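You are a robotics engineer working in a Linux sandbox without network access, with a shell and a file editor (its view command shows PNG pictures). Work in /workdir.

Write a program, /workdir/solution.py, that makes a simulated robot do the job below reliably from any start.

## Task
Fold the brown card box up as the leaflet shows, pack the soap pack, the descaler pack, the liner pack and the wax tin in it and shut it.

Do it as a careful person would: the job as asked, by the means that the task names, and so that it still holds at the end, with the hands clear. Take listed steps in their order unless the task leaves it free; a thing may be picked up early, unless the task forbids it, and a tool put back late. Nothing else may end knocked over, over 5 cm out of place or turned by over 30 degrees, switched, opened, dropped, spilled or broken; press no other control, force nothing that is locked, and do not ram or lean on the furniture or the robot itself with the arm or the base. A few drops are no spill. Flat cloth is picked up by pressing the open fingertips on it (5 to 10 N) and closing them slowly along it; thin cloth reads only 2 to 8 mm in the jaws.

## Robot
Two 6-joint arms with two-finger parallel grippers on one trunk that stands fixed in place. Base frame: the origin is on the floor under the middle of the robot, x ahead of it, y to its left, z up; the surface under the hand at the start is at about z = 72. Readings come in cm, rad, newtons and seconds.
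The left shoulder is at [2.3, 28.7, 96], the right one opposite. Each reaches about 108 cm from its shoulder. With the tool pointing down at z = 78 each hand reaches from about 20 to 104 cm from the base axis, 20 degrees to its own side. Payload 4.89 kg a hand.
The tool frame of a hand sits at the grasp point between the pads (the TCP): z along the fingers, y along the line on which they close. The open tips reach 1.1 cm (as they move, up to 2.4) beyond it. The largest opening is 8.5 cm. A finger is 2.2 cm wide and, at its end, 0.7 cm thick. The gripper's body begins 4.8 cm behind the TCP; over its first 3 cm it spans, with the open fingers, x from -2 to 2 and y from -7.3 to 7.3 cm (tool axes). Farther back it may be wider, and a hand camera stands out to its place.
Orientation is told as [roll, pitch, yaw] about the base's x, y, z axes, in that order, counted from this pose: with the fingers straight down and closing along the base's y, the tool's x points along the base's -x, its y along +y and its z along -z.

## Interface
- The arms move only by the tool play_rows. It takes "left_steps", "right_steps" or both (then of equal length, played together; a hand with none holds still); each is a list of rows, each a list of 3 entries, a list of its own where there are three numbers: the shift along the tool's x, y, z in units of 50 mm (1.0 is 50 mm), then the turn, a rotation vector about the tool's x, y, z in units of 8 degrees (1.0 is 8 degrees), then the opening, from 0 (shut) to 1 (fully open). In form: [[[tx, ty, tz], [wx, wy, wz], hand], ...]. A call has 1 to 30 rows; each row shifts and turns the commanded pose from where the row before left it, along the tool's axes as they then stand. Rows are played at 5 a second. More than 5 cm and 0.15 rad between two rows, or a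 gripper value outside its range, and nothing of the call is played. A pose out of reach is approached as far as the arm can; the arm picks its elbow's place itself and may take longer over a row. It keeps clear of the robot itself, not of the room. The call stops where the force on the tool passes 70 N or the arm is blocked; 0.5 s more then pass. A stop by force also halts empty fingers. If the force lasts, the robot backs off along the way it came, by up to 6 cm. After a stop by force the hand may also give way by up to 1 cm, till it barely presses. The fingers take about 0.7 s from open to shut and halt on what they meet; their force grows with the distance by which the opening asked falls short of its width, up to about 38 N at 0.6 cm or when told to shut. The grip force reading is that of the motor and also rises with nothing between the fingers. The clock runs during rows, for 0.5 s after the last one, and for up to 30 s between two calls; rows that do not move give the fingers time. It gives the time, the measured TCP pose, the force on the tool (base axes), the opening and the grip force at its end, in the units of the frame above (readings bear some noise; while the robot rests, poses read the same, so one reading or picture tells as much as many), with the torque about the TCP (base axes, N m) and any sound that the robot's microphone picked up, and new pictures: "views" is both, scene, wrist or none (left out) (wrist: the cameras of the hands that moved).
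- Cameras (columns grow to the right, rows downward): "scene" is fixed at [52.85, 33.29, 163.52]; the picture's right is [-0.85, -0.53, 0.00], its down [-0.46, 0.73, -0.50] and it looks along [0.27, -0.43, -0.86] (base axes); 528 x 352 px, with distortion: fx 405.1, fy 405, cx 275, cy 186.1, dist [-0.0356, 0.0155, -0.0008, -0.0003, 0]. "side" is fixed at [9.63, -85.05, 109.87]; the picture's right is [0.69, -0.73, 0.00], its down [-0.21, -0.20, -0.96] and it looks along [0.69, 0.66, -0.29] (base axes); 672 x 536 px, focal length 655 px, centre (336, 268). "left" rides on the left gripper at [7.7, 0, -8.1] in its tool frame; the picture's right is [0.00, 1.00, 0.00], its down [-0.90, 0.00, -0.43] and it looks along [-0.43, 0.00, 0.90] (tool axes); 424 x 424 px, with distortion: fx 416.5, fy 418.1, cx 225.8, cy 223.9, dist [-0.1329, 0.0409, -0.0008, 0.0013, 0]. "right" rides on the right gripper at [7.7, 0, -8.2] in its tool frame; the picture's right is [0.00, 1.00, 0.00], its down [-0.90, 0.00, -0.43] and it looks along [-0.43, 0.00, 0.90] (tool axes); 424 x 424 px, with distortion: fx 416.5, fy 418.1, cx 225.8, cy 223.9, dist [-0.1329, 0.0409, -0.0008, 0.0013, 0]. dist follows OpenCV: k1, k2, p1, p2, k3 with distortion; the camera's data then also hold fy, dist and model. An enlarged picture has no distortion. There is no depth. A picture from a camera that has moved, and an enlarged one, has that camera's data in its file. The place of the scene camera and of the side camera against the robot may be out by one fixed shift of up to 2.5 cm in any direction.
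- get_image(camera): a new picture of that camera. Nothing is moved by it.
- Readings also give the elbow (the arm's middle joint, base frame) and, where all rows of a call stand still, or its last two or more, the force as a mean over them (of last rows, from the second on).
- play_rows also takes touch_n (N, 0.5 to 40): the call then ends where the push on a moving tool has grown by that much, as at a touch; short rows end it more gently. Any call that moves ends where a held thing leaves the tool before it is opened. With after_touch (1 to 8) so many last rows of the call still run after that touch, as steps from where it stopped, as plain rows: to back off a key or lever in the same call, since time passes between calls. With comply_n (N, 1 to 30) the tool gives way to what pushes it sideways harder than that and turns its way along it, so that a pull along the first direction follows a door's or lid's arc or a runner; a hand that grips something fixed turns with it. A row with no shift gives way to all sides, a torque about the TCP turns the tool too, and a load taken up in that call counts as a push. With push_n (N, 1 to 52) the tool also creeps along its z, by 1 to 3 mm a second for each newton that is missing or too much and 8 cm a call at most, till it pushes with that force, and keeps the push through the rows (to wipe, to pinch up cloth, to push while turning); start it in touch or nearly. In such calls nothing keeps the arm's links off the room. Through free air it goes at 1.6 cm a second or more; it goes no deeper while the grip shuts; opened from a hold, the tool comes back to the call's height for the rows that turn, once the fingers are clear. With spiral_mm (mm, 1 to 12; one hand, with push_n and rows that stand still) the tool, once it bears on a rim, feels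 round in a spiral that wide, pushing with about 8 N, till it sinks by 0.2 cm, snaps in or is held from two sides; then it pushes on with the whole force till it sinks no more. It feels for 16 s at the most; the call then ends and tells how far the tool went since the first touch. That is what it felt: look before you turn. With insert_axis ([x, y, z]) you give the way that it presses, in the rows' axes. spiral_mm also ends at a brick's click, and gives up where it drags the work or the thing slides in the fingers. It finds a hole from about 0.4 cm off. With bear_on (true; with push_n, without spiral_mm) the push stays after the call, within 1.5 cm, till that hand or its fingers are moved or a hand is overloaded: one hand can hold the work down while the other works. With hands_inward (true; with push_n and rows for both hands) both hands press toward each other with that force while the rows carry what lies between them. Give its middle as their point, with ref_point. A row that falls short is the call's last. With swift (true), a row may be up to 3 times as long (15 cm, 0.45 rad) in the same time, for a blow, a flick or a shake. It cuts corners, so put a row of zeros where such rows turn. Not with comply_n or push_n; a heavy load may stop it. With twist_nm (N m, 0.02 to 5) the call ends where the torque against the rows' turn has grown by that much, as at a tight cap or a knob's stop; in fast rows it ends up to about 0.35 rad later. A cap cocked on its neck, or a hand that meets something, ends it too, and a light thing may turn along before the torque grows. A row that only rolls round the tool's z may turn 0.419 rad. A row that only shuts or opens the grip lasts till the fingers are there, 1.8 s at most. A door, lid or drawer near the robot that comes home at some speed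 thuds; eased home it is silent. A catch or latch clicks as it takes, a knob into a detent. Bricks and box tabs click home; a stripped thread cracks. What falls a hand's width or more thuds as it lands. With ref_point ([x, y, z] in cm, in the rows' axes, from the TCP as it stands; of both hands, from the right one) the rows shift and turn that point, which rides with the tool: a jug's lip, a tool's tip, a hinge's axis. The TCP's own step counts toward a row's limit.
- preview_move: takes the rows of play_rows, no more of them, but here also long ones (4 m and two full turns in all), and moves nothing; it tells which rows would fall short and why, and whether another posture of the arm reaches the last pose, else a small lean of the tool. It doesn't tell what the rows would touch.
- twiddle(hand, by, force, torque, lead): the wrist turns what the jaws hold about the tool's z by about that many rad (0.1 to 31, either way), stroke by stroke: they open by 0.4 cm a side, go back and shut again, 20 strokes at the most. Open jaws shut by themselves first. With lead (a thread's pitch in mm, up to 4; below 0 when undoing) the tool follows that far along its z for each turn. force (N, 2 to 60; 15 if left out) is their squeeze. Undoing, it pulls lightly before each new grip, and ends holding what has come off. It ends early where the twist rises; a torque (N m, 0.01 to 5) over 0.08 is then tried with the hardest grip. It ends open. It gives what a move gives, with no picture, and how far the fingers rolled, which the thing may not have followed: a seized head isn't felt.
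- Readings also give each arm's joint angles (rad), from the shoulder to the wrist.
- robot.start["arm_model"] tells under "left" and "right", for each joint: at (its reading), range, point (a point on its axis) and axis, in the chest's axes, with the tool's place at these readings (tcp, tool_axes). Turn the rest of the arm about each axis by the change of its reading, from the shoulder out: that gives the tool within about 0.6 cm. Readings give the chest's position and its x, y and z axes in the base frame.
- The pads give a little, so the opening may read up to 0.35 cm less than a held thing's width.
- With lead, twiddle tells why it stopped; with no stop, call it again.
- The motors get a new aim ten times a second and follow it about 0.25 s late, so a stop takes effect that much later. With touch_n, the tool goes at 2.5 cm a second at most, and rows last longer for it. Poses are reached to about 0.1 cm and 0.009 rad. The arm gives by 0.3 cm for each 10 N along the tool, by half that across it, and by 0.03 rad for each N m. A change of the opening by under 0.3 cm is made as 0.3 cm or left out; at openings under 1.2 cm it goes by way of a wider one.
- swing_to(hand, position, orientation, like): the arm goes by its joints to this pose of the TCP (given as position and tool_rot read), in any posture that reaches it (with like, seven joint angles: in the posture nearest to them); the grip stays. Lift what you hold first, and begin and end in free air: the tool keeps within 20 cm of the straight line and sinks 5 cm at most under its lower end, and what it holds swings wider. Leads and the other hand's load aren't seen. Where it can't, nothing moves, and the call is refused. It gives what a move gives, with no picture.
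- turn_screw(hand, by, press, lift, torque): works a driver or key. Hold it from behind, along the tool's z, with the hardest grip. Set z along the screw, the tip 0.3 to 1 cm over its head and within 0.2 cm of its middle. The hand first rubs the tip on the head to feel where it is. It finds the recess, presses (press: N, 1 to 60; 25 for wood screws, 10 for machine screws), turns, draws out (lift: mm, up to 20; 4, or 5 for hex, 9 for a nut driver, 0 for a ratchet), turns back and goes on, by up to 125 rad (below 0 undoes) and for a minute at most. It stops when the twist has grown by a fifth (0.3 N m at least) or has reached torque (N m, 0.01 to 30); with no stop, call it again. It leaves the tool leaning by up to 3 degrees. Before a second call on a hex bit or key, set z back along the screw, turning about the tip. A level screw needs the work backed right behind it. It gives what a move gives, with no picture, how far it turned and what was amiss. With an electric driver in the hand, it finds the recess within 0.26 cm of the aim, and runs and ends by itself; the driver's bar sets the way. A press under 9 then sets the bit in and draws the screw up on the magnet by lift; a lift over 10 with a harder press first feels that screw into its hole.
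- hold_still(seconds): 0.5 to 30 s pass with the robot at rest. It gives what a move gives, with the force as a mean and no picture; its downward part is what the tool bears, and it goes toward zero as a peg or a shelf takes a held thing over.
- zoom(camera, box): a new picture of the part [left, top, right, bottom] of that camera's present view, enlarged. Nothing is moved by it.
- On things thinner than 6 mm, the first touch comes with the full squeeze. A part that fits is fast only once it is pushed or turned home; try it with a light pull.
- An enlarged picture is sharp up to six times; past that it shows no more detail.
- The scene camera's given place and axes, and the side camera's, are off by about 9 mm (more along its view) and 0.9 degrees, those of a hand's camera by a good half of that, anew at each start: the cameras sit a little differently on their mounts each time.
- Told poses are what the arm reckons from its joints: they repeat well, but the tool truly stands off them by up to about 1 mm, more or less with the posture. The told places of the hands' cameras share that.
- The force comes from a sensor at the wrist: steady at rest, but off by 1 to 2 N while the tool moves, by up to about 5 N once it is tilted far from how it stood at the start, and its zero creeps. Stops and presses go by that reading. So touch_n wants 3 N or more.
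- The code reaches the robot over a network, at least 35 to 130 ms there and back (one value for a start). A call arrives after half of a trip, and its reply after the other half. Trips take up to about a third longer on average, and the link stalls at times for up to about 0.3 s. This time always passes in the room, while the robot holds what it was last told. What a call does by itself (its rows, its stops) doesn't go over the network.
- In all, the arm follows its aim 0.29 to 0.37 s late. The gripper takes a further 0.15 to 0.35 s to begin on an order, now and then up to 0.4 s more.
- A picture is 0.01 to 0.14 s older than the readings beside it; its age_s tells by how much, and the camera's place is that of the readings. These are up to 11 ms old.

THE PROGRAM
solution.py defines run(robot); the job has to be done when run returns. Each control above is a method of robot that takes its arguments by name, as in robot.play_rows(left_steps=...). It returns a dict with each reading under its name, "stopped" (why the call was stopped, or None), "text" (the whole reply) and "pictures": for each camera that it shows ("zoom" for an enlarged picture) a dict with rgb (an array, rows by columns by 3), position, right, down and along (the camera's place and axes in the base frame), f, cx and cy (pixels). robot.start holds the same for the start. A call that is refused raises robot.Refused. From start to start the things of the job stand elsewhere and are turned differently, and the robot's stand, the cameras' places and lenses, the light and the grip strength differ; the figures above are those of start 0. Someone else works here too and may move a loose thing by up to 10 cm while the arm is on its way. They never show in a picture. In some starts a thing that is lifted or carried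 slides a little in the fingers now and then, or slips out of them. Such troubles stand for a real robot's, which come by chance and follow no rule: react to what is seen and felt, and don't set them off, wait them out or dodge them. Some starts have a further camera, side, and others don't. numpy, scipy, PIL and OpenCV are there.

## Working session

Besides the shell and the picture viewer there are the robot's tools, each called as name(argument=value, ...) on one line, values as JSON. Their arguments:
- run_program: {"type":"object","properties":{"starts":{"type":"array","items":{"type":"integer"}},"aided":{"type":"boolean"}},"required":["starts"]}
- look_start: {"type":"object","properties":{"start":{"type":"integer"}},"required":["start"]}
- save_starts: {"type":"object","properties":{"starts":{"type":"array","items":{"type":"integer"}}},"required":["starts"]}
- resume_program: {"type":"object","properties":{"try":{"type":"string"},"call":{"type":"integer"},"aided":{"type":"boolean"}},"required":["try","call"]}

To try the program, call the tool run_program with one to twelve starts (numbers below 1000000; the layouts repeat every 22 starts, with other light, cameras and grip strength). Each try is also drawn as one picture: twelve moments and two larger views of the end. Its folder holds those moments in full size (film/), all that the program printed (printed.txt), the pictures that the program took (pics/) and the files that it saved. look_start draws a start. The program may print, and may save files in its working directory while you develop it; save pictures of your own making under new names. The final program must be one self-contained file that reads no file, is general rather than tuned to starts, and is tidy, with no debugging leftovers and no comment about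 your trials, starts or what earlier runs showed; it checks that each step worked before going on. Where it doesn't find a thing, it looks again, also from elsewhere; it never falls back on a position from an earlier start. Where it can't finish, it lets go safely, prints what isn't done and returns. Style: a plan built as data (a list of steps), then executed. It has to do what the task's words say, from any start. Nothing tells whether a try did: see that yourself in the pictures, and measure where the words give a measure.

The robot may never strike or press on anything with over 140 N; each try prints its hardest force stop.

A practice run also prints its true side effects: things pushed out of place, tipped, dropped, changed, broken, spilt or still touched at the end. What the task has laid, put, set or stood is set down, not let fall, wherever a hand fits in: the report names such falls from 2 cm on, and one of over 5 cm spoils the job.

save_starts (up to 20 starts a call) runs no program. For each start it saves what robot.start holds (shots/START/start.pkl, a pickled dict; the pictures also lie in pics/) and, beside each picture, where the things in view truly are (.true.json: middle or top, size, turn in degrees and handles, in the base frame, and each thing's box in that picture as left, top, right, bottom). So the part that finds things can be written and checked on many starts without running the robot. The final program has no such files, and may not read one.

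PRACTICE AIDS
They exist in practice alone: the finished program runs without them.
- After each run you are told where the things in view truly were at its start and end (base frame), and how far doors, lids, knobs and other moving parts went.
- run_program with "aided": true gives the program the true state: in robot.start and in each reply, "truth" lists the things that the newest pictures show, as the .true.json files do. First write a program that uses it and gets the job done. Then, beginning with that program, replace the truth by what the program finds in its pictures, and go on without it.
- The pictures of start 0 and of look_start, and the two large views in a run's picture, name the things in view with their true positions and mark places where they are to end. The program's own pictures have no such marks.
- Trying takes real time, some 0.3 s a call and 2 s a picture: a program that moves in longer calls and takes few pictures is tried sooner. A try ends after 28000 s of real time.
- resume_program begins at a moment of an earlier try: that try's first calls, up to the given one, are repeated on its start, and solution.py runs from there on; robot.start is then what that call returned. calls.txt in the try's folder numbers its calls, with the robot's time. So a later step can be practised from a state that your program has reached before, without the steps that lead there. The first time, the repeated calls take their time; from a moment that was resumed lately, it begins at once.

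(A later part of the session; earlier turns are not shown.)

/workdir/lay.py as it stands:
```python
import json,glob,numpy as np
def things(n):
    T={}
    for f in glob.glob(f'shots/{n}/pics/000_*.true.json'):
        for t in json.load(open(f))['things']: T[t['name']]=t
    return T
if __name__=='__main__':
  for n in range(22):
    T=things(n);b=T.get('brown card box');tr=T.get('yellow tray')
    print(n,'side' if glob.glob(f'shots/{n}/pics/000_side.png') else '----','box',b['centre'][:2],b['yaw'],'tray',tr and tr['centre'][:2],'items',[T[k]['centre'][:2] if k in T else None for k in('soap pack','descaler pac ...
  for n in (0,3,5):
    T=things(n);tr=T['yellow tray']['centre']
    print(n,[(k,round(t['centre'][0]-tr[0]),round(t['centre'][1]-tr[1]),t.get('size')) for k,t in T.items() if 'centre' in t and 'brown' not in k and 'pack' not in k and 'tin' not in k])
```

```bash
cd /workdir; ls; cat lib.py
```

```text
b.sh
e1.py
lay.py
lib.py
montage.py
ops.py
pics
rect.py
runs
shots
solution.py
start0
v
import numpy as np, json, pickle
from scipy.spatial.transform import Rotation as Rot
R0=np.diag([-1.,1.,-1.])
def rz(a): return Rot.from_euler('z',a,degrees=True).as_matrix()
def ry(a): return Rot.from_euler('y',a,degrees=True).as_matrix()
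def rx(a): return Rot.from_euler('x',a,degrees=True).as_matrix()
def A(*a): return np.array(a,float)
def unit(v): v=np.asarray(v,float); return v/np.linalg.norm(v)
HANDS=('left','right')
MID={'left':-35,'right':15}
def split(R,h):
    z=R[:,2];ax=np.cross([0,0,-1],z);n=np.linalg.norm(ax)
    t=ax/n*np.arctan2(n,-z[2]) if n>1e-9 else np.zeros(3)
    Y=Rot.from_rotvec(t).as_matrix().T@R@R0.T
    return np.append(t,np.radians((np.degrees(np.arctan2(Y[1,0],Y[0,0]))-MID[h]+180)%360-180+MID[h]))
def join(q): return Rot.from_rotvec(q[:3]).as_matrix()@rz(np.degrees(q[3]))@R0
class Bot:
    def __init__(s,robot):
        s.robot=robot; s.r=robot.start; s.cmd={}; s.grip={}; s.T={}; s.n=0
        s.take(s.r)
        for h in HANDS:
            s.cmd[h]=s.pose(h); s.grip[h]=min(1,max(0,s.r[h+'_finger_gap']/8.5))
    def take(s,r):
        if 'left_position' in r: s.r=r
        for t in r.get('truth') or []: s.T[t['name'].replace('brown card box','box').replace('box ','')]=t
        return r
    def pose(s,h):
        return A(*s.r[h+'_position']), Rot.from_euler('xyz',s.r[h+'_tool_rot']).as_matrix()@R0
    def force(s,h): return A(*s.r[h+'_force'])
    def call(s,name,**k):
        s.n+=1
        return s.take(getattr(s.robot,name)(**k))
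    def move(s,left=None,right=None,step=3.0,ang=0.14,views='none',**kw):
        """each: list of (p,R,grip) or (p,R,grip,nrows); None keeps"""
        ways={h:w for h,w in (('left',left),('right',right)) if w is not None}
        for h in ways:
            if isinstance(ways[h],tuple): ways[h]=[ways[h]]
        n=max(len(w) for w in ways.values())
        cur={h:(s.cmd[h][0],s.cmd[h][1],s.grip[h]) for h in ways}
        seq={h:[cur[h]] for h in ways}
        for i in range(n):
            tg={};m=1
            for h,w in ways.items():
                t=w[i] if i<len(w) else (None,None,None)
                t3=tuple(cur[h][j] if (j>=len(t) or t[j] is None) else t[j] for j in range(3))
                tg[h]=(np.asarray(t3[0],float),t3[1],t3[2])
                m=max(m,int(np.ceil(np.linalg.norm(tg[h][0]-cur[h][0])/step-1e-6)),int(np.ceil(max(Rot.from_matrix(join(qa+(qb-qa)*k/8).T@join(qa+(qb-qa)*(k+1)/8)).magnitude() for qa,qb in [(split(cur[h][1],h),split(tg[h][1],h))] for k in range(8))*8/ang-1e-6)),t[3] if len(t)>3 else 1)
            for h in ways:
                p0,Ra,g0=cur[h];p1,Rb,g1=tg[h];qa,qb=split(Ra,h),split(Rb,h)
                for j in range(1,m+1):
                    seq[h].append((p0+(p1-p0)*j/m,join(qa+(qb-qa)*j/m),g1))
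                cur[h]=tg[h]
        N=len(next(iter(seq.values())))-1
        for a in range(0,N,30):
            b=min(N,a+30);args={}
            for h in ways:
                rows=[]
                for j in range(a,b):
                    p0,Ra,_=seq[h][j];p1,Rb,g=seq[h][j+1]
                    rows.append([(Ra.T@(p1-p0)/5).tolist(),(Rot.from_matrix(Ra.T@Rb).as_rotvec()/np.radians(8)).tolist(),float(g)])
                args[h+'_steps']=rows
            r=s.call('play_rows',views=views if b==N else 'none',**args,**kw)
            for h in ways:
                s.cmd[h]=seq[h][b][:2]; s.grip[h]=seq[h][b][2]
            with open('log.txt','a') as f:
                f.write(f'{s.n} t={r["time"]} '+' | '.join(f'{h[0]} cmd={np.round(s.cmd[h][0],2)} e={np.round(s.pose(h)[0]-s.cmd[h][0],2)} re={np.round(Rot.from_matrix(s.pose(h)[1]@s.cmd[h][1].T).as_rotvec(),3)} F={r[h+"_force"]}' for h in HANDS)+' '+str([l for l in r['text'].split('\n') if not l.startswith(('left','right','time','chest'))])+'\n')
            extra=[l for l in r['text'].split('\n') if not l.startswith(('left','right','time','chest','stopped'))]
            if extra: print('  NOTE',s.n,str(extra)[:200])
            for k in r:
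                if 'out of reach' in k: raise RuntimeError(k+' '+r[k])
            if r['stopped'] or 'push_n' in kw or 'comply_n' in kw:
                for h in ways: s.cmd[h]=s.pose(h)
            if r['stopped']:
                if 'held thing left' in r['stopped'] and not kw.get('touch_n'):
                    import re
                    k=a+int(re.search(r'row (\d+)',r['stopped']).group(1))
                    rest={h:[(q[0],q[1],q[2]) for q in seq[h][min(k+1,N):]] for h in ways}
                    return s.move(**rest,step=step,ang=ang,views=views,**kw)
                print('  stopped:',r['stopped'][11:70]); break
        return r
    def sync(s,*hands):
        for h in hands or HANDS:
            p,R=s.pose(h)
            if np.linalg.norm(s.force(h))>6: print('  NO SYNC, force',s.force(h))
            elif np.linalg.norm(p-s.cmd[h][0])>0.13:
                print('  sync',h,np.round(p-s.cmd[h][0],2)); s.cmd[h]=(p,s.cmd[h][1])
    def show(s,tag=''):
        o=f'[{s.n}] {tag} t={s.r["time"]:.0f}'
        for h in HANDS:
            p,R=s.pose(h)
            o+=f' | {h[0]} p={np.round(p,2)} e={np.round(p-s.cmd[h][0],2)} F={s.r[h+"_force"]} g={s.r[h+"_finger_gap"]}'
        print(o)
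    def angles(s):
        print('   ',{k:round(t['now']) for k,t in s.T.items() if 'now' in t}, s.T['box']['centre'],s.T['box']['yaw'],s.T['box']['tilt'])
def project(pic,P):
    P=np.asarray(P,float)-A(*pic['position'])
    z=P@A(*pic['along']);x=P@A(*pic['right'])/z;y=P@A(*pic['down'])/z
    if pic.get('dist') is not None:
        k1,k2,p1,p2,k3=pic['dist'];r2=x*x+y*y;q=1+r2*(k1+r2*(k2+r2*k3))
        x,y=x*q+2*p1*x*y+p2*(r2+2*x*x),y*q+p1*(r2+2*y*y)+2*p2*x*y
    return np.stack([pic['cx']+pic['f']*x,pic['cy']+pic.get('fy',pic['f'])*y],-1)
def zoom_at(b,cam,P,half):
    pic=b.robot.start['pictures'][cam] if cam in b.robot.start.get('pictures',{}) else b.cams.setdefault(cam,None) or b.call('get_image',camera=cam)['pictures'][cam]
    b.cams[cam]=pic
    q=project(pic,P);d=(A(*P)-A(*pic['position']))@A(*pic['along']);h=half*pic['f']/d
    H,W=pic['rgb'].shape[:2]
    return b.call('zoom',camera=cam,box=[max(0,q[0]-h),max(0,q[1]-h*H/W),min(W,q[0]+h),min(H,q[1]+h*H/W)])
Bot.cams={}
def frame(z,x):
    z=unit(z);x=np.asarray(x,float);x=unit(x-z*(x@z));return np.stack([x,np.cross(z,x),z],1)
def tipz(g): return float(np.interp(g,[0,.25,.5,.75,1],[2.4,2.35,2.15,1.75,1.1]))
class Box:
    def __init__(s,c,yaw): s.c=A(c[0],c[1],72.0);s.yaw=yaw;s.B=rz(yaw)
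    def P(s,u,v,z): return s.c+s.B@A(u,v,z)
    def inv(s,p): return s.B.T@(p-s.c)
    def tip(s,p,Rb,g=0,off=(0,0,0),n=1):
        """pose that puts the tip point (+off in tool axes) at box point p; Rb tool axes in box frame"""
        R=s.B@Rb
        return (s.P(*p)-R@(A(0,0,tipz(g))+A(*off)),R,g,n)
def truth_box(b):
    return Box(b.T['box']['centre'],b.T['box']['yaw'])
def look(b,*cams):
    for c in cams or ('side',): b.call('get_image',camera=c)
def st(b,X,tag='',hands=None):
    o=f'[{b.n}] {tag}'
    for h in hands or getattr(b,'watch',HANDS):
        p,R=b.pose(h);g=b.r[h+'_finger_gap']
        o+=f' |{h[0]} {np.round(X.inv(p+R[:,2]*tipz(g/8.5)),1)} F{np.round(X.B.T@b.force(h)).astype(int)} g={g}'
    new={k:t['now'] for k,t in b.T.items() if 'now' in t}
    old=getattr(b,'old',{});b.old=new
    o+=' '+' '.join(f'{"".join(w[0] for w in k.split())}={t:.0f}' for k,t in sorted(new.items()) if abs(t-old.get(k,0))>0.9)
    print(o,np.round(X.inv(A(*b.T['box']['centre'])),1),b.T['box']['yaw'],b.T['box']['tilt'])
np.set_printoptions(suppress=True)
def mf(b,X,h): return X.B.T@A(*b.r[h+'_mean force'])
def sind(a): return np.sin(np.radians(a))
def cosd(a): return np.cos(np.radians(a))
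STILL=(None,None,None,3)
```

```bash
cd /workdir; cat ops.py
```

```text
def tilt(dirv,deg,cam=1):
    """fingers leaning so that the wrist lies toward dirv (box frame); camera below (1) or above (-1)"""
    d=unit([dirv[0],dirv[1],0]);return frame(-d*sind(deg)-A(0,0,cosd(deg)),d*cam)
def rise(b,X,*hands,z=14):
    w={}
    for h in hands:
        p,R=b.cmd[h];w[h]=(A(p[0],p[1],max(p[2],72+z+2.4)),R,None)
    b.move(**w)
def other(h): return 'left' if h=='right' else 'right'
def hold(b,X,h,u,v,dirv,deg=25,depth=1.5,zfrom=12,cam=1):
    R=tilt(dirv,deg,cam);z0=.3+1.1*sind(deg)
    b.move(**{h:[X.tip((u,v,zfrom),R),X.tip((u,v,z0+.6),R),STILL]});b.sync(h)
    b.move(**{h:X.tip((u,v,z0-depth),R)},step=.4)
def seen(b):
    b.call('get_image',camera='left');b.call('get_image',camera='right')
def over_side(b,X,h,s,v,xdir,P=None):
    if P is None:
        d,P=edge_frame(X,(s,0),v,xdir)
        b.move(**{h:[P(11,12),P(11,3.5),STILL]});b.sync(h);w=[]
    else: w=[P(13,1),P(11.3,2)]
    w+=[P(8.4+4*cosd(c),.15+4*sind(c)) for c in np.linspace(90,140,6)]+[P(4.7,2),P(4.6,1.1),STILL]
    b.move(**{h:w},step=.6,views='wrist');st(b,X,'over')
    b.move(**{h:[P(5.5,3),P(10,5.5),P(12,12)]},step=1.5,views='wrist');st(b,X,'rel')
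def ear(b,X,h,s,e,xdir,amax=148):
    R=frame([0,0,-1],xdir)
    P=lambda a,z=2.2,r=4.2:X.tip((s*(8.4-r*sind(a)),e*(8.02+r*cosd(a)),z),R,0)
    b.move(**{h:[P(-85,12),P(-85),STILL]});b.sync(h)
    b.move(**{h:[P(a) for a in np.linspace(-70,amax-20,14)]+[STILL]},step=1.2,views='wrist');st(b,X,'ear')
    b.move(**{h:[P(a) for a in np.linspace(amax-35,40,5)]+[P(40,12)]},step=2,views='wrist');st(b,X,'rel')
def edge_frame(X,d,w,xdir):
    d=A(d[0],d[1],0);lat=A(abs(d[1]),abs(d[0]),0)*w
    R=frame([0,0,-1],xdir);off=(0,-.65*np.sign(R[:,1]@d),0)
    return d,lambda r,z,n=1,e=1:X.tip(lat+d*r+A(0,0,z),R,0,A(*off)*e,n)
def lift_edge(b,X,h,d,w,H,L,xdir,N=22,zfrom=12):
    o=other(h);d,P=edge_frame(X,d,w,xdir);E=H+L
    b.move(**{h:[P(E+1,zfrom),P(E+1,1),STILL]});b.sync(h)
    b.move(**{h:P(E+.8,-.15)},step=.4)
    r=E-.9;p0=b.cmd[o][0];out=X.B@d
    b.move(**{h:[P(r,-.15,5),STILL],o:[(p0+.4*out,None,None)]},step=.4)
    for i in range(3):
        e=N-mf(b,X,h)@d
        if abs(e)<2.5: break
        r-=e/25*.7;p0=p0+out*e/25*.5
        b.move(**{h:[P(r,-.15,2),STILL],o:[(p0+.4*out,None,None)]},step=.4)
    ov=E-.1-r
    w=[P(H+(L-.1)*cosd(a)-ov*(cosd(a)+.25*sind(a)),L*sind(a)-.8*(sind(a)-.25*cosd(a))*min(1,a/15)) for a in range(5,66,5)]
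    b.move(**{h:w[:4]},step=.6,views='wrist');st(b,X,'up')
    b.move(**{h:w[4:8]},step=.6,views='wrist');st(b,X,'up')
    b.move(**{h:w[8:],o:[(p0,None,None)]*5},step=.6,views='wrist');st(b,X,'up')
    b.move(**{h:[P(H+.6*L,L+.4),P(E+.8,L-1),P(E+.8,1.0)]},step=1.2,views='wrist');st(b,X,'rel')
    return P
def crease_front(b,X,h,xdir):
    P=lift_edge(b,X,h,(0,-1),0,13.6,4.9,xdir)
    H=13.5
    b.move(**{h:[P(H+4.5,1),P(H+2.9,1.9),P(H+.35,3.2)]},step=.6,views='wrist');st(b,X,'90')
    b.move(**{h:[P(H+3.3*cosd(c),.5+3.2*sind(c)) for c in np.linspace(90,135,4)]},step=.6,views='wrist');st(b,X,'135')
    b.move(**{h:[P(H+3.3*cosd(c),.5+3.2*sind(c)) for c in np.linspace(145,160,3)]+[STILL]},step=.6,views='wrist');st(b,X,'180')
    zoom_at(b,'side',X.P(0,-8,4),12)
    b.move(**{h:[P(H-3,3),P(H-1,6.5),P(H+3,9)]},step=1.5,views='wrist');st(b,X,'rel')
    zoom_at(b,'side',X.P(0,-8,4),12)
def crimp(b,X,h,xdir):
    def G(Bv,Bz,t,gap,n=1,cmd=None):
        R=frame([0,sind(t),-cosd(t)],xdir);sy=np.sign(R[1,1])
        p,Rw,g,n=X.tip((0,Bv,Bz),R,gap/8.5,(0,-sy*gap/2,0),n)
        return p,Rw,(gap if cmd is None else cmd)/8.5,n
    b.move(**{h:[G(-17,6,35,8.5),G(-16,.9,35,8.5),STILL]});b.sync(h)
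    b.move(**{h:[G(-15,.4,35,8.5),G(-13.4,.4,35,8.5),STILL]},step=.4,views='wrist');st(b,X,'touch')
    for a in (10,20,35):
        b.move(**{h:[G(-8.4-4.9*cosd(a),.3+4.4*sind(a)-.02*a,35+a/4,8.5)]},step=.4,views='wrist');st(b,X,f'lift {a}')
    b.move(**{h:[G(-10.3,2.6,48,8.5),G(-8.2,3.2,54,8.5)]},step=.4,views='wrist');st(b,X,'up')
    zoom_at(b,'side',X.P(0,-8,4),12)
    b.move(**{h:[G(-8.2,3.2,54,8.5-4*k/8,1) for k in range(1,9)]+[STILL]},views='wrist');st(b,X,'shut to 5.3')
    def W(psi):
        k=(90+psi)/2;Aa=A(-8.4+.65*sind(k)+3*cosd(psi)+.15*sind(psi),5.05+.65*cosd(k)-3*sind(psi)+.15*cosd(psi))
        zB=3-psi/90;d=Aa-A(-8.55,zB);return G(-8.4,zB,np.degrees(np.arctan2(d[1],d[0])),np.linalg.norm(d),2)
    for a in (0,30,60):
        b.move(**{h:[W(a+k) for k in (7.5,15,22.5,30)]+[STILL]},views='wrist');st(b,X,f'psi {a+30}');print(b.r[h+'_gripper_force'])
        zoom_at(b,'side',X.P(0,-8,4),12)
    b.move(**{h:[G(-8.55,2,0,.95,6,0)]},views='wrist');st(b,X,'pinch')
    b.move(**{h:[G(-8.55,2,0,.95,6,4),G(-8.55,12,0,.95,1,4)]},views='wrist');st(b,X,'rel')
    zoom_at(b,'side',X.P(0,-8,4),12)
def fold_flat(b,X,h,d,w,H,L,xdir,zend=.3,wait=0,rc=None):
    P=lift_edge(b,X,h,d,w,H,L,xdir)
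    rc=rc or .68*L
    b.move(**{h:[P(H+L-.4,1),P(H+.6*L,1.6),P(H+.35,rc)]},step=.6,views='wrist');st(b,X,'90')
    b.move(**{h:[P(H+rc*cosd(c),.4+rc*sind(c)) for c in np.linspace(100,165,7)]+[STILL]},step=.6,views='wrist');st(b,X,'165')
    b.move(**{h:[P(H-rc,zend),STILL]},step=.3,views='wrist');st(b,X,'flat')
    if wait: b.call('hold_still',seconds=wait)
    b.move(**{h:[P(H-rc,2),P(H-1,L+1.5),P(H+1,12)]},step=1.5,views='wrist');st(b,X,'rel')
def lid_pt(phi,th,s,n=0):
    """(v,z) of a point s along the lid, n outward of its mid plane"""
    a=phi+th
    return A(8.4+4.9*cosd(phi)+s*cosd(a)+n*sind(a),.15+4.9*sind(phi)+s*sind(a)-n*cosd(a))
def lid_lift(b,X,h,s=1,al=98,t=30):
    w=A(s*cosd(al),0,sind(al));z=-(w*cosd(t)+A(0,1,0)*sind(t));R=frame(z,[0,-1,0])
    def G(phi,gap,up=0,n=1):
        q=A(s*8.05,24.5-8.4,0)+1.9*w-up*z
        p,Rw,_,_=X.tip(A(0,8.4,.15)+rx(phi)@q,rx(phi)@R,0)
        return p,Rw,gap/8.5,n
    b.move(**{h:[G(0,4,10),G(0,4),STILL]});b.sync(h)
    b.move(**{h:[G(0,0,0,7)]},views='wrist');st(b,X,'pinched')
    b.move(**{h:[G(a,0) for a in range(5,61,5)]+[(None,None,None,8)]},views='both');b.call('get_image',camera='side');st(b,X,'lifted')
    b.move(**{h:[G(a,0) for a in range(55,29,-5)]+[G(30,4,0,5),G(30,4,8)]},views='both');b.call('get_image',camera='side');st(b,X,'rel')
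def pusher(X,t=48):
    R=frame([0,-sind(t),-cosd(t)],[0,-1,0])
    def Q(phi,th,s=13,extra=0,n=1,u=0):
        a=phi+th;nrm=A(0,sind(a),-cosd(a))
        v,z=lid_pt(phi,th,s,.15+1.1*abs(R[:,0]@nrm)+extra)
        return X.tip((u,v,z),R,0,n=n)
    return Q,R
def flap_pt(th,al,f,n=0):
    a=90+th+al
    return lid_pt(90,th,15.8)+A(f*cosd(a)+n*sind(a),f*sind(a)-n*cosd(a))
def tucker(X,t=20):
    R=frame([0,sind(t),-cosd(t)],[0,-1,0])
    def K(th,al,f=2,n=0,k=1):
        v,z=flap_pt(th,al,f,.15+n)
        return X.tip((0,v,z),R,0,(-1.1,0,0),k)
    return K,R
ITEMS=[('wax tin',5.4,(3.1,4.0),0),('descaler pack',4.2,(-3.4,3.4),90),('soap pack',4.5,(3.2,-2.9),0),('liner pack',4.4,(-3.2,-2.8),0)]
def wrap(a,mid=0,per=360): return (a-mid+per/2)%per-per/2+mid
def pack(b,X,h,name,w,at,turn):
    t=b.T[name];c=A(*t['centre'])
    y1=wrap(X.yaw+90+turn,-35,180);y0=y1 if 'tin' in name else wrap(t['yaw'],-35,180)
    G=lambda p,z,yaw,gap,n=1:(A(p[0],p[1],72+z+tipz(w/8.5)),rz(yaw)@R0,gap/8.5,n)
    b.move(**{h:[G(c,10,y0,w+2.5),G(c,3,y0,w+2.5),STILL]});b.sync(h)
    b.move(**{h:[G(c,.7,y0,w+2.5),G(c,.7,y0,w+.6,4)]},step=1.5)
    f0=A(*b.call('hold_still',seconds=1)[h+'_mean force'])
    b.move(**{h:[G(c,.7,y0,w-.3,5),G(c,9,y0,w-.3),STILL]})
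    f1=A(*b.call('hold_still',seconds=1)[h+'_mean force']);print(name,'weight',f1-f0,b.r[h+'_finger_gap'],b.r[h+'_gripper_force'])
    p=X.P(*at,0)
    b.move(**{h:[G(p,9,y1,w-.3),G(p,4,y1,w-.3),STILL]});b.sync(h)
    b.move(**{h:[G(p,1.05,y1,w-.3),STILL]},step=.6,views='wrist');st(b,X,'down',[h])
    b.move(**{h:[G(p,1.05,y1,w+.6,5)]},views='wrist');st(b,X,'open',[h])
    b.move(**{h:[G(p,3,y1,w+.6,3),G(p,12,y1,w+.6)]},views='both');print(name,np.round(X.inv(A(*b.T[name]['centre'])),1))
```

```bash
cd /workdir; for r in 026 030 031 039 040 041; do echo "=== $r"; awk '/^def run/,0' runs/${r}_start5/solution.py; done; python3 lay.py
```

```text
=== 026
def run(robot):
    b=Bot(robot);seen(b);X=truth_box(b);b.watch=['right']
    hold(b,X,'left',-6,-3,(-.5,-1),deg=32,depth=1.2)
    over_side(b,X,'right',1,0,[0,1,0])
    rise(b,X,'left');seen(b);X=truth_box(b)
    hold(b,X,'left',4,-3,(0,-1),deg=32,depth=2.2)
    P=lift_edge(b,X,'right',(-1,0),-3,8.4,5.1,[0,1,0])
    over_side(b,X,'right',-1,-3,[0,1,0],P)
    rise(b,X,'left');seen(b);X=truth_box(b)
    hold(b,X,'left',0,-6,(0,-1),depth=1)
    ear(b,X,'right',1,1,[0,1,0])
    ear(b,X,'right',-1,1,[0,1,0])
    rise(b,X,'left','right');seen(b);X=truth_box(b);b.watch=['left']
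    b.move(left=X.tip((8,-13,14),frame([0,0,-1],[0,-1,0]),0))
    hold(b,X,'right',0,11,(0,1),depth=1)
    ear(b,X,'left',1,-1,[0,-1,0])
    ear(b,X,'left',-1,-1,[0,-1,0])
    rise(b,X,'left','right');seen(b);X=truth_box(b)
    b.move(left=X.tip((0,-19,14),frame([0,0,-1],[1,0,0]),0))
    hold(b,X,'right',0,5,(0,1),deg=25,depth=2)
    crease_front(b,X,'left',[1,0,0])
    crimp(b,X,'left',[1,0,0])
    rise(b,X,'right');seen(b)
=== 030
def run(robot):
    b=Bot(robot);seen(b);X=truth_box(b);b.watch=['left','right'];b.grip['left']=0;b.grip['right']=0
    G=lambda u,z,t,gap,n=1:(*X.tip((u,-8.1,z),frame([sind(t),0,-cosd(t)],[1,0,0]),0)[:2],gap/8.5,n)
    b.move(left=[G(0,2.2,0,1.4,5),G(3,1.2,-20,1.4),STILL],step=.6,views='wrist');st(b,X,'tilted')
    rise(b,X,'right',z=8)
    R=frame([sind(20),0,-cosd(20)],[0,1,0])
    Q=lambda z,v=-7.3,n=1:X.tip((-4,v,z+.65*sind(20)),R,0,n=n)
    b.move(right=[Q(9,2),Q(8),Q(6.2),STILL]);b.sync('right')
    for z in (5.2,4.9):
        b.move(right=[Q(z,n=2),STILL],views='wrist');st(b,X,f'z {z}')
    b.move(left=[G(3,1.2,-20,0,10)],views='wrist');st(b,X,'pinch')
    for z in (4.6,4.3,4,3.7):
        b.move(right=[Q(z,n=2),STILL],views='wrist');st(b,X,f'z {z}')
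    zoom_at(b,'side',X.P(0,-8,4),12)
    b.move(right=[Q(9),Q(12,5)],views='wrist');st(b,X,'up')
    b.move(left=[G(3,1.8,-20,7,8),G(3,12,-20,7)],views='wrist');st(b,X,'rel')
    zoom_at(b,'side',X.P(0,-8,4),12)
=== 031
def run(robot):
    b=Bot(robot);seen(b);X=truth_box(b);b.watch=['right'];b.grip['left']=0;b.grip['right']=0
    b.move(right=X.tip((0,18,14),frame([0,0,-1],[0,1,0]),0))
    hold(b,X,'left',0,-3,(0,-1),deg=25,depth=1.2)
    ear2(b,X,'right',1,1,[0,1,0])
    ear2(b,X,'right',-1,1,[0,1,0])
    rise(b,X,'left');seen(b);X=truth_box(b)
    b.move(right=X.tip((13,23,14),frame([0,0,-1],[0,1,0]),0))
    hold(b,X,'left',-4,22.8,(0,-1),deg=32,depth=2.2)
    fold_flat(b,X,'right',(1,0),22.8,8.05,4.05,[0,1,0],zend=.3)
    b.move(right=X.tip((6,36,16),frame([0,0,-1],[0,1,0]),0))
    rise(b,X,'left');seen(b);X=truth_box(b)
    hold(b,X,'left',4,22.8,(0,-1),deg=32,depth=2.2)
    b.move(right=X.tip((-13,36,16),frame([0,0,-1],[0,1,0]),0))
    fold_flat(b,X,'right',(-1,0),22.8,8.05,4.05,[0,1,0],zend=-1.2)
    b.move(right=X.tip((-10,36,16),frame([0,0,-1],[0,1,0]),0))
    rise(b,X,'left');seen(b);X=truth_box(b)
    hold(b,X,'left',0,17,(0,-1),deg=32,depth=2.2)
    fold_flat(b,X,'right',(0,1),0,29.1,4.0,[-1,0,0],zend=.3,wait=10)
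    rise(b,X,'left','right');seen(b);st(b,X,'end')
    zoom_at(b,'side',X.P(0,12,4),22)
=== 039
def run(robot):
    b=Bot(robot);seen(b);X=truth_box(b);b.watch=['right'];b.grip['left']=0;b.grip['right']=0
    p,R=b.cmd['left'];b.cmd['left']=(p-A(0,0,2.2),R)
    H,L,rc=29.1,4,2.7;h='right'
    P=lift_edge(b,X,h,(0,1),0,H,L,[1,0,0])
    b.move(**{h:[P(H+L-.4,1),P(H+.6*L,1.6),P(H+.35,rc)]},step=.6,views='wrist');st(b,X,'90')
    b.move(**{h:[P(H+L,rc),P(H+L+1,12)]},step=1.5,views='wrist');st(b,X,'rel')
    b.cmd['left']=(p,R)
    rise(b,X,'left','right');seen(b);X=truth_box(b);st(b,X,'end')
    R=tilt((0,-1),45,1);z0=5.2+1.1*sind(45)
    b.move(left=[X.tip((0,-7.4,15),R),X.tip((0,-7.4,z0+.6),R),STILL]);b.sync('left')
    b.move(left=X.tip((0,-7.4,z0-1.2),R),step=.4,views='wrist');st(b,X,'held')
    lid_lift(b,X,'right')
    Q,R=pusher(X)
    b.move(right=[X.tip((0,35,24),R),X.tip((0,35,1.4),R),X.tip((0,26,1.4),R),STILL],views='wrist');b.sync('right');st(b,X,'under')
    b.move(right=[Q(a,0) for a in range(20,91,5)]+[Q(90,a,11) for a in range(5,51,5)]+[STILL],step=1.5,views='both');st(b,X,'50')
    p,R=b.cmd['left'];b.move(left=[(p+A(0,0,1.8),R,None),(p+X.B@A(0,-10,3),R,None)],views='wrist');st(b,X,'holder off')
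    b.move(right=[Q(90,a,11) for a in (55,60)]+[STILL],step=1.5,views='both');look(b);st(b,X,'60')
    zoom_at(b,'side',X.P(0,0,6),18)
    K,R=tucker(X);b.watch=['left','right']
    b.move(left=[X.tip((0,-17,17),R),K(59,50,n=4),K(59,50,n=.8),STILL]);b.sync('left')
    b.move(left=[K(60,55,k=2),K(62,62,k=2),STILL],step=.5,views='both');look(b);st(b,X,'touch')
    Rb=frame([0,-sind(20),-cosd(20)],[0,-1,0]);Bk=lambda v,z,n=1:X.tip((0,v,z),Rb,0,(1.1,0,0),n)
    b.move(right=[Q(90,60,11,extra=2),Bk(11,12),Bk(10,3.5),Bk(9,3.5),STILL],step=2,views='both');look(b);st(b,X,'behind')
    zoom_at(b,'side',X.P(0,0,6),18)
    b.move(right=[Bk(8.55,3.5,3)],views='both');look(b);st(b,X,'backed')
    for th,al in ((64,75),(66,90),(68,104),(73,105),(78,103),(81,102)):
        b.move(left=[K(th,al,k=3),STILL],step=.4,views='both');look(b);st(b,X,f'{th} {al}')
    zoom_at(b,'side',X.P(0,0,6),18)
    b.move(left=[K(81,102,n=1.5,k=3),K(81,102,n=6),STILL],step=1,views='both');look(b);st(b,X,'left off')
    b.move(right=[Bk(11,3.5),Bk(11,12),Q(90,80,extra=2),Q(90,80),Q(90,86),Q(90,93),STILL],step=1.5,views='both');look(b);st(b,X,'pressed')
    b.move(right=[Q(90,90,extra=3),Q(90,90,extra=12),STILL],step=1.5,views='both');look(b);st(b,X,'off')
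    b.call('hold_still',seconds=30);look(b);st(b,X,'30 s')
    zoom_at(b,'side',X.P(0,0,6),18)
=== 040
def run(robot):
    b=Bot(robot);seen(b);look(b,'scene');X=truth_box(b);b.watch=['right'];b.grip['left']=0;b.grip['right']=0
    for it in ITEMS: pack(b,X,'left',*it)
    b.move(left=X.tip((-5,-12,16),b.cmd['left'][1]@np.eye(3) if 0 else X.B.T@b.cmd['left'][1],0),views='both');X=truth_box(b)
    R=frame(tilt((-1,-.6),30)[:,2],[0,-1,0]);z0=5.1+.65*sind(30)
    b.move(left=[X.tip((-8.2,-7.6,15),R),X.tip((-8.2,-7.6,z0+1.2),R),STILL]);b.sync('left')
    b.move(left=X.tip((-8.2,-7.6,z0-1),R),step=.4,views='wrist');st(b,X,'held',['left'])
    zoom_at(b,'side',X.P(0,0,4),14)
    lid_lift(b,X,'right')
    Q,R=pusher(X)
    b.move(right=[X.tip((0,35,24),R),X.tip((0,35,1.4),R),X.tip((0,26,1.4),R),STILL],views='wrist');b.sync('right');st(b,X,'under')
    b.move(right=[Q(a,0) for a in range(20,91,5)]+[Q(90,a,11) for a in range(5,51,5)]+[STILL],step=1.5,views='both');st(b,X,'50')
    b.move(right=[Q(90,a,11) for a in (55,60,65,70,72)]+[STILL],step=1.5,views='both');look(b);st(b,X,'70')
    zoom_at(b,'side',X.P(0,0,6),18)
    p,R=b.cmd['left'];b.move(left=[(p+A(0,0,1.8),R,None),(p+X.B@A(-3,-6,4),R,None)],views='wrist');look(b);st(b,X,'holder off')
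    K,R=tucker(X);b.watch=['left','right']
    b.move(left=[X.tip((-5,-16,15),R),K(70,47,n=4),K(70,47,n=.8),STILL]);b.sync('left')
    b.move(left=[K(70,52,k=2),K(70,60,k=2),STILL],step=.5,views='both');look(b);st(b,X,'touch')
    Rb=frame([0,-sind(20),-cosd(20)],[0,-1,0]);Bk=lambda v,z,n=1:X.tip((0,v,z),Rb,0,(1.1,0,0),n)
    b.move(right=[Q(90,70,11,extra=2),Bk(11,10),Bk(10,3.5),Bk(9.2,3.5),STILL],step=2,views='both');look(b);st(b,X,'behind')
    zoom_at(b,'side',X.P(0,0,6),18)
    b.move(right=[Bk(8.55,3.5,3)],views='both');look(b);st(b,X,'backed')
    for th,al in ((70,75),(70,90),(70,104),(74,105),(78,103),(81,102)):
        b.move(left=[K(th,al,k=3),STILL],step=.4,views='both');look(b);st(b,X,f'{th} {al}')
    zoom_at(b,'side',X.P(0,0,6),18)
    b.move(left=[K(81,102,n=1.5,k=3),K(81,102,n=6),STILL],step=1,views='both');look(b);st(b,X,'left off')
    b.move(right=[Bk(11,3.5),Bk(11,12),Q(90,80,extra=2),Q(90,80),Q(90,86),Q(90,93),STILL],step=1.5,views='both');look(b);st(b,X,'pressed')
    b.move(right=[Q(90,90,extra=3),Q(90,90,extra=12),STILL],step=1.5,views='both');look(b);st(b,X,'off')
    b.call('hold_still',seconds=30);look(b);st(b,X,'30 s')
    zoom_at(b,'side',X.P(0,0,6),18)
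=== 041
def run(robot):
    b=Bot(robot);seen(b);look(b);X=truth_box(b);b.watch=['right'];b.grip['left']=0;b.grip['right']=0
    Q,R=pusher(X);S=7
    b.move(right=[Q(a,0,13-6*max(0,a-40)/50) for a in range(20,91,5)]+[Q(90,a,S) for a in (*range(5,66,5),68)]+[STILL],step=1.5,views='both');look(b);st(b,X,'68')
    p,R=b.cmd['left'];b.move(left=[(p+A(0,0,1.8),R,None),(p+X.B@A(-3,-6,4),R,None)],views='wrist');look(b);st(b,X,'holder off')
    R=frame([0,0,-1],[0,-1,0]);b.watch=['left','right']
    K=lambda v,z,n=1:X.tip((0,v,z),R,0,(-1.1,0,0),n)
    b.move(left=[K(-13,12),K(-11.5,8),STILL]);b.sync('left')
    for als in ((50,55,60,65),(70,75,80,85),(90,95,100,103)):
        w=[]
        for al in als:
            v,z=flap_pt(68,al,4,.15);w.append(K(v,z-1))
        b.move(left=w+[STILL],step=.4,views='both');look(b);st(b,X,f'al {al}')
    zoom_at(b,'side',X.P(0,0,6),18)
    b.move(left=[K(-7.1,5.6),K(-7.1,4.4,3),STILL],step=.4,views='both');look(b);st(b,X,'landed')
    for th in (72,76,80):
        b.move(right=[Q(90,th,S,n=3),STILL],views='both');look(b);st(b,X,f'th {th}')
    b.move(left=[K(-7.1,5.8,2),K(-9,6,3),K(-13,9)],step=1,views='both');look(b);st(b,X,'left off')
    for th in (85,90,96):
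        b.move(right=[Q(90,th,S,n=3),STILL],views='both');look(b);st(b,X,f'th {th}')
    b.move(right=[Q(90,90,S,extra=3),Q(90,90,S,extra=12),STILL],step=1.5,views='both');look(b);st(b,X,'off')
    b.call('hold_still',seconds=30);look(b);st(b,X,'30 s')
    zoom_at(b,'side',X.P(0,0,6),18)
0 side box [74.9, -30.8] -167.0 tray [54.6, 37.0] items [[94.6, -8.9], [78.9, 8.4], [63.4, 17.0], [91.1, 12.2]]
1 side box [87.0, -21.6] 165.0 tray [64.6, 47.0] items [[87.3, 23.4], [72.5, 2.0], [91.1, 10.1], [63.6, 8.2]]
2 side box [74.9, -24.9] 8.0 tray [64.6, 37.0] items [[97.0, 12.1], [80.9, 14.4], [97.4, -10.2], [91.6, 2.2]]
3 side box [77.5, -35.2] 77.0 tray None items [[62.6, -4.1], [61.6, 13.8], [74.3, -2.6], [92.4, -9.7]]
4 side box [73.7, -26.4] -110.0 tray None items [[66.6, -1.2], [92.6, 6.5], [66.3, 10.4], [79.8, -1.8]]
5 side box [74.7, -9.5] 164.0 tray [54.6, 57.0] items [[77.5, 20.5], [76.7, 40.3], [92.8, 26.4], [63.1, 17.7]]
6 side box [82.4, -23.0] 136.0 tray [49.6, 47.0] items [[69.8, 16.1], [67.1, 27.0], [71.1, 4.7], [78.6, 22.0]]
7 side box [74.9, -20.8] -165.0 tray [69.6, 42.0] items [[87.9, 10.9], [76.8, 19.5], [100.6, 3.0], [104.9, -18.5]]
8 side box [75.0, -21.6] -171.0 tray [64.6, 47.0] items [[87.3, 7.9], [77.4, 29.6], [87.9, 18.8], [98.9, 3.3]]
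9 side box [76.7, -22.0] -103.0 tray None items [[69.2, 23.8], [67.0, 37.6], [64.6, 7.0], [85.1, 9.5]]
10 side box [76.2, -20.7] 130.0 tray [54.6, 47.0] items [[62.1, 7.1], [63.9, 17.3], [81.8, 21.0], [70.6, 4.8]]
11 side box [74.8, -16.8] -157.0 tray [59.6, 42.0] items [[70.5, 25.4], [67.8, 13.6], [84.5, 13.4], [94.6, 10.3]]
12 side box [81.8, -18.3] 143.0 tray None items [[67.6, 9.3], [81.1, 24.7], [69.8, 17.8], [58.6, 14.5]]
13 side box [78.9, -20.0] -143.0 tray None items [[92.4, 16.0], [87.7, 5.0], [73.8, 8.2], [101.8, 5.8]]
14 side box [61.3, -37.3] 72.0 tray None items [[67.3, 5.7], [75.0, -12.2], [66.5, -15.5], [66.7, -5.5]]
15 side box [82.3, -26.1] -139.0 tray [44.6, 42.0] items [[63.3, -5.0], [80.4, 20.2], [77.1, 4.7], [65.5, 10.6]]
16 side box [73.5, -22.5] 139.0 tray [59.6, 42.0] items [[71.7, 1.4], [74.2, 14.6], [87.2, 7.9], [97.0, -8.8]]
17 side box [82.7, -30.2] 86.0 tray [64.6, 27.0] items [[94.8, -3.4], [75.8, -10.2], [86.4, -3.4], [78.6, -1.0]]
18 side box [81.4, -25.3] 146.0 tray [59.6, 42.0] items [[63.1, -2.3], [92.8, 14.7], [94.2, -0.7], [80.3, 13.3]]
19 side box [68.2, -33.9] 89.0 tray [54.6, 27.0] items [[69.3, 7.5], [61.5, -8.7], [74.6, -11.0], [79.3, 3.6]]
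20 side box [77.1, -26.8] -133.0 tray None items [[84.8, 3.9], [100.7, 4.4], [71.0, -2.1], [84.5, 17.6]]
21 side box [61.6, -32.6] 84.0 tray [54.6, 27.0] items [[75.6, -8.1], [68.2, 4.9], [87.9, -9.6], [86.1, -19.4]]
0 [('lift rod', 19, -2, [1.2, 1.2, 20.0]), ('yellow tray', 0, 0, [19.0, 20.5, 2.8])]Traceback (most recent call last):
  File "/workdir/lay.py", line 12, in <module>
    T=things(n);tr=T['yellow tray']['centre']
                   ~^^^^^^^^^^^^^^^
KeyError: 'yellow tray'
```

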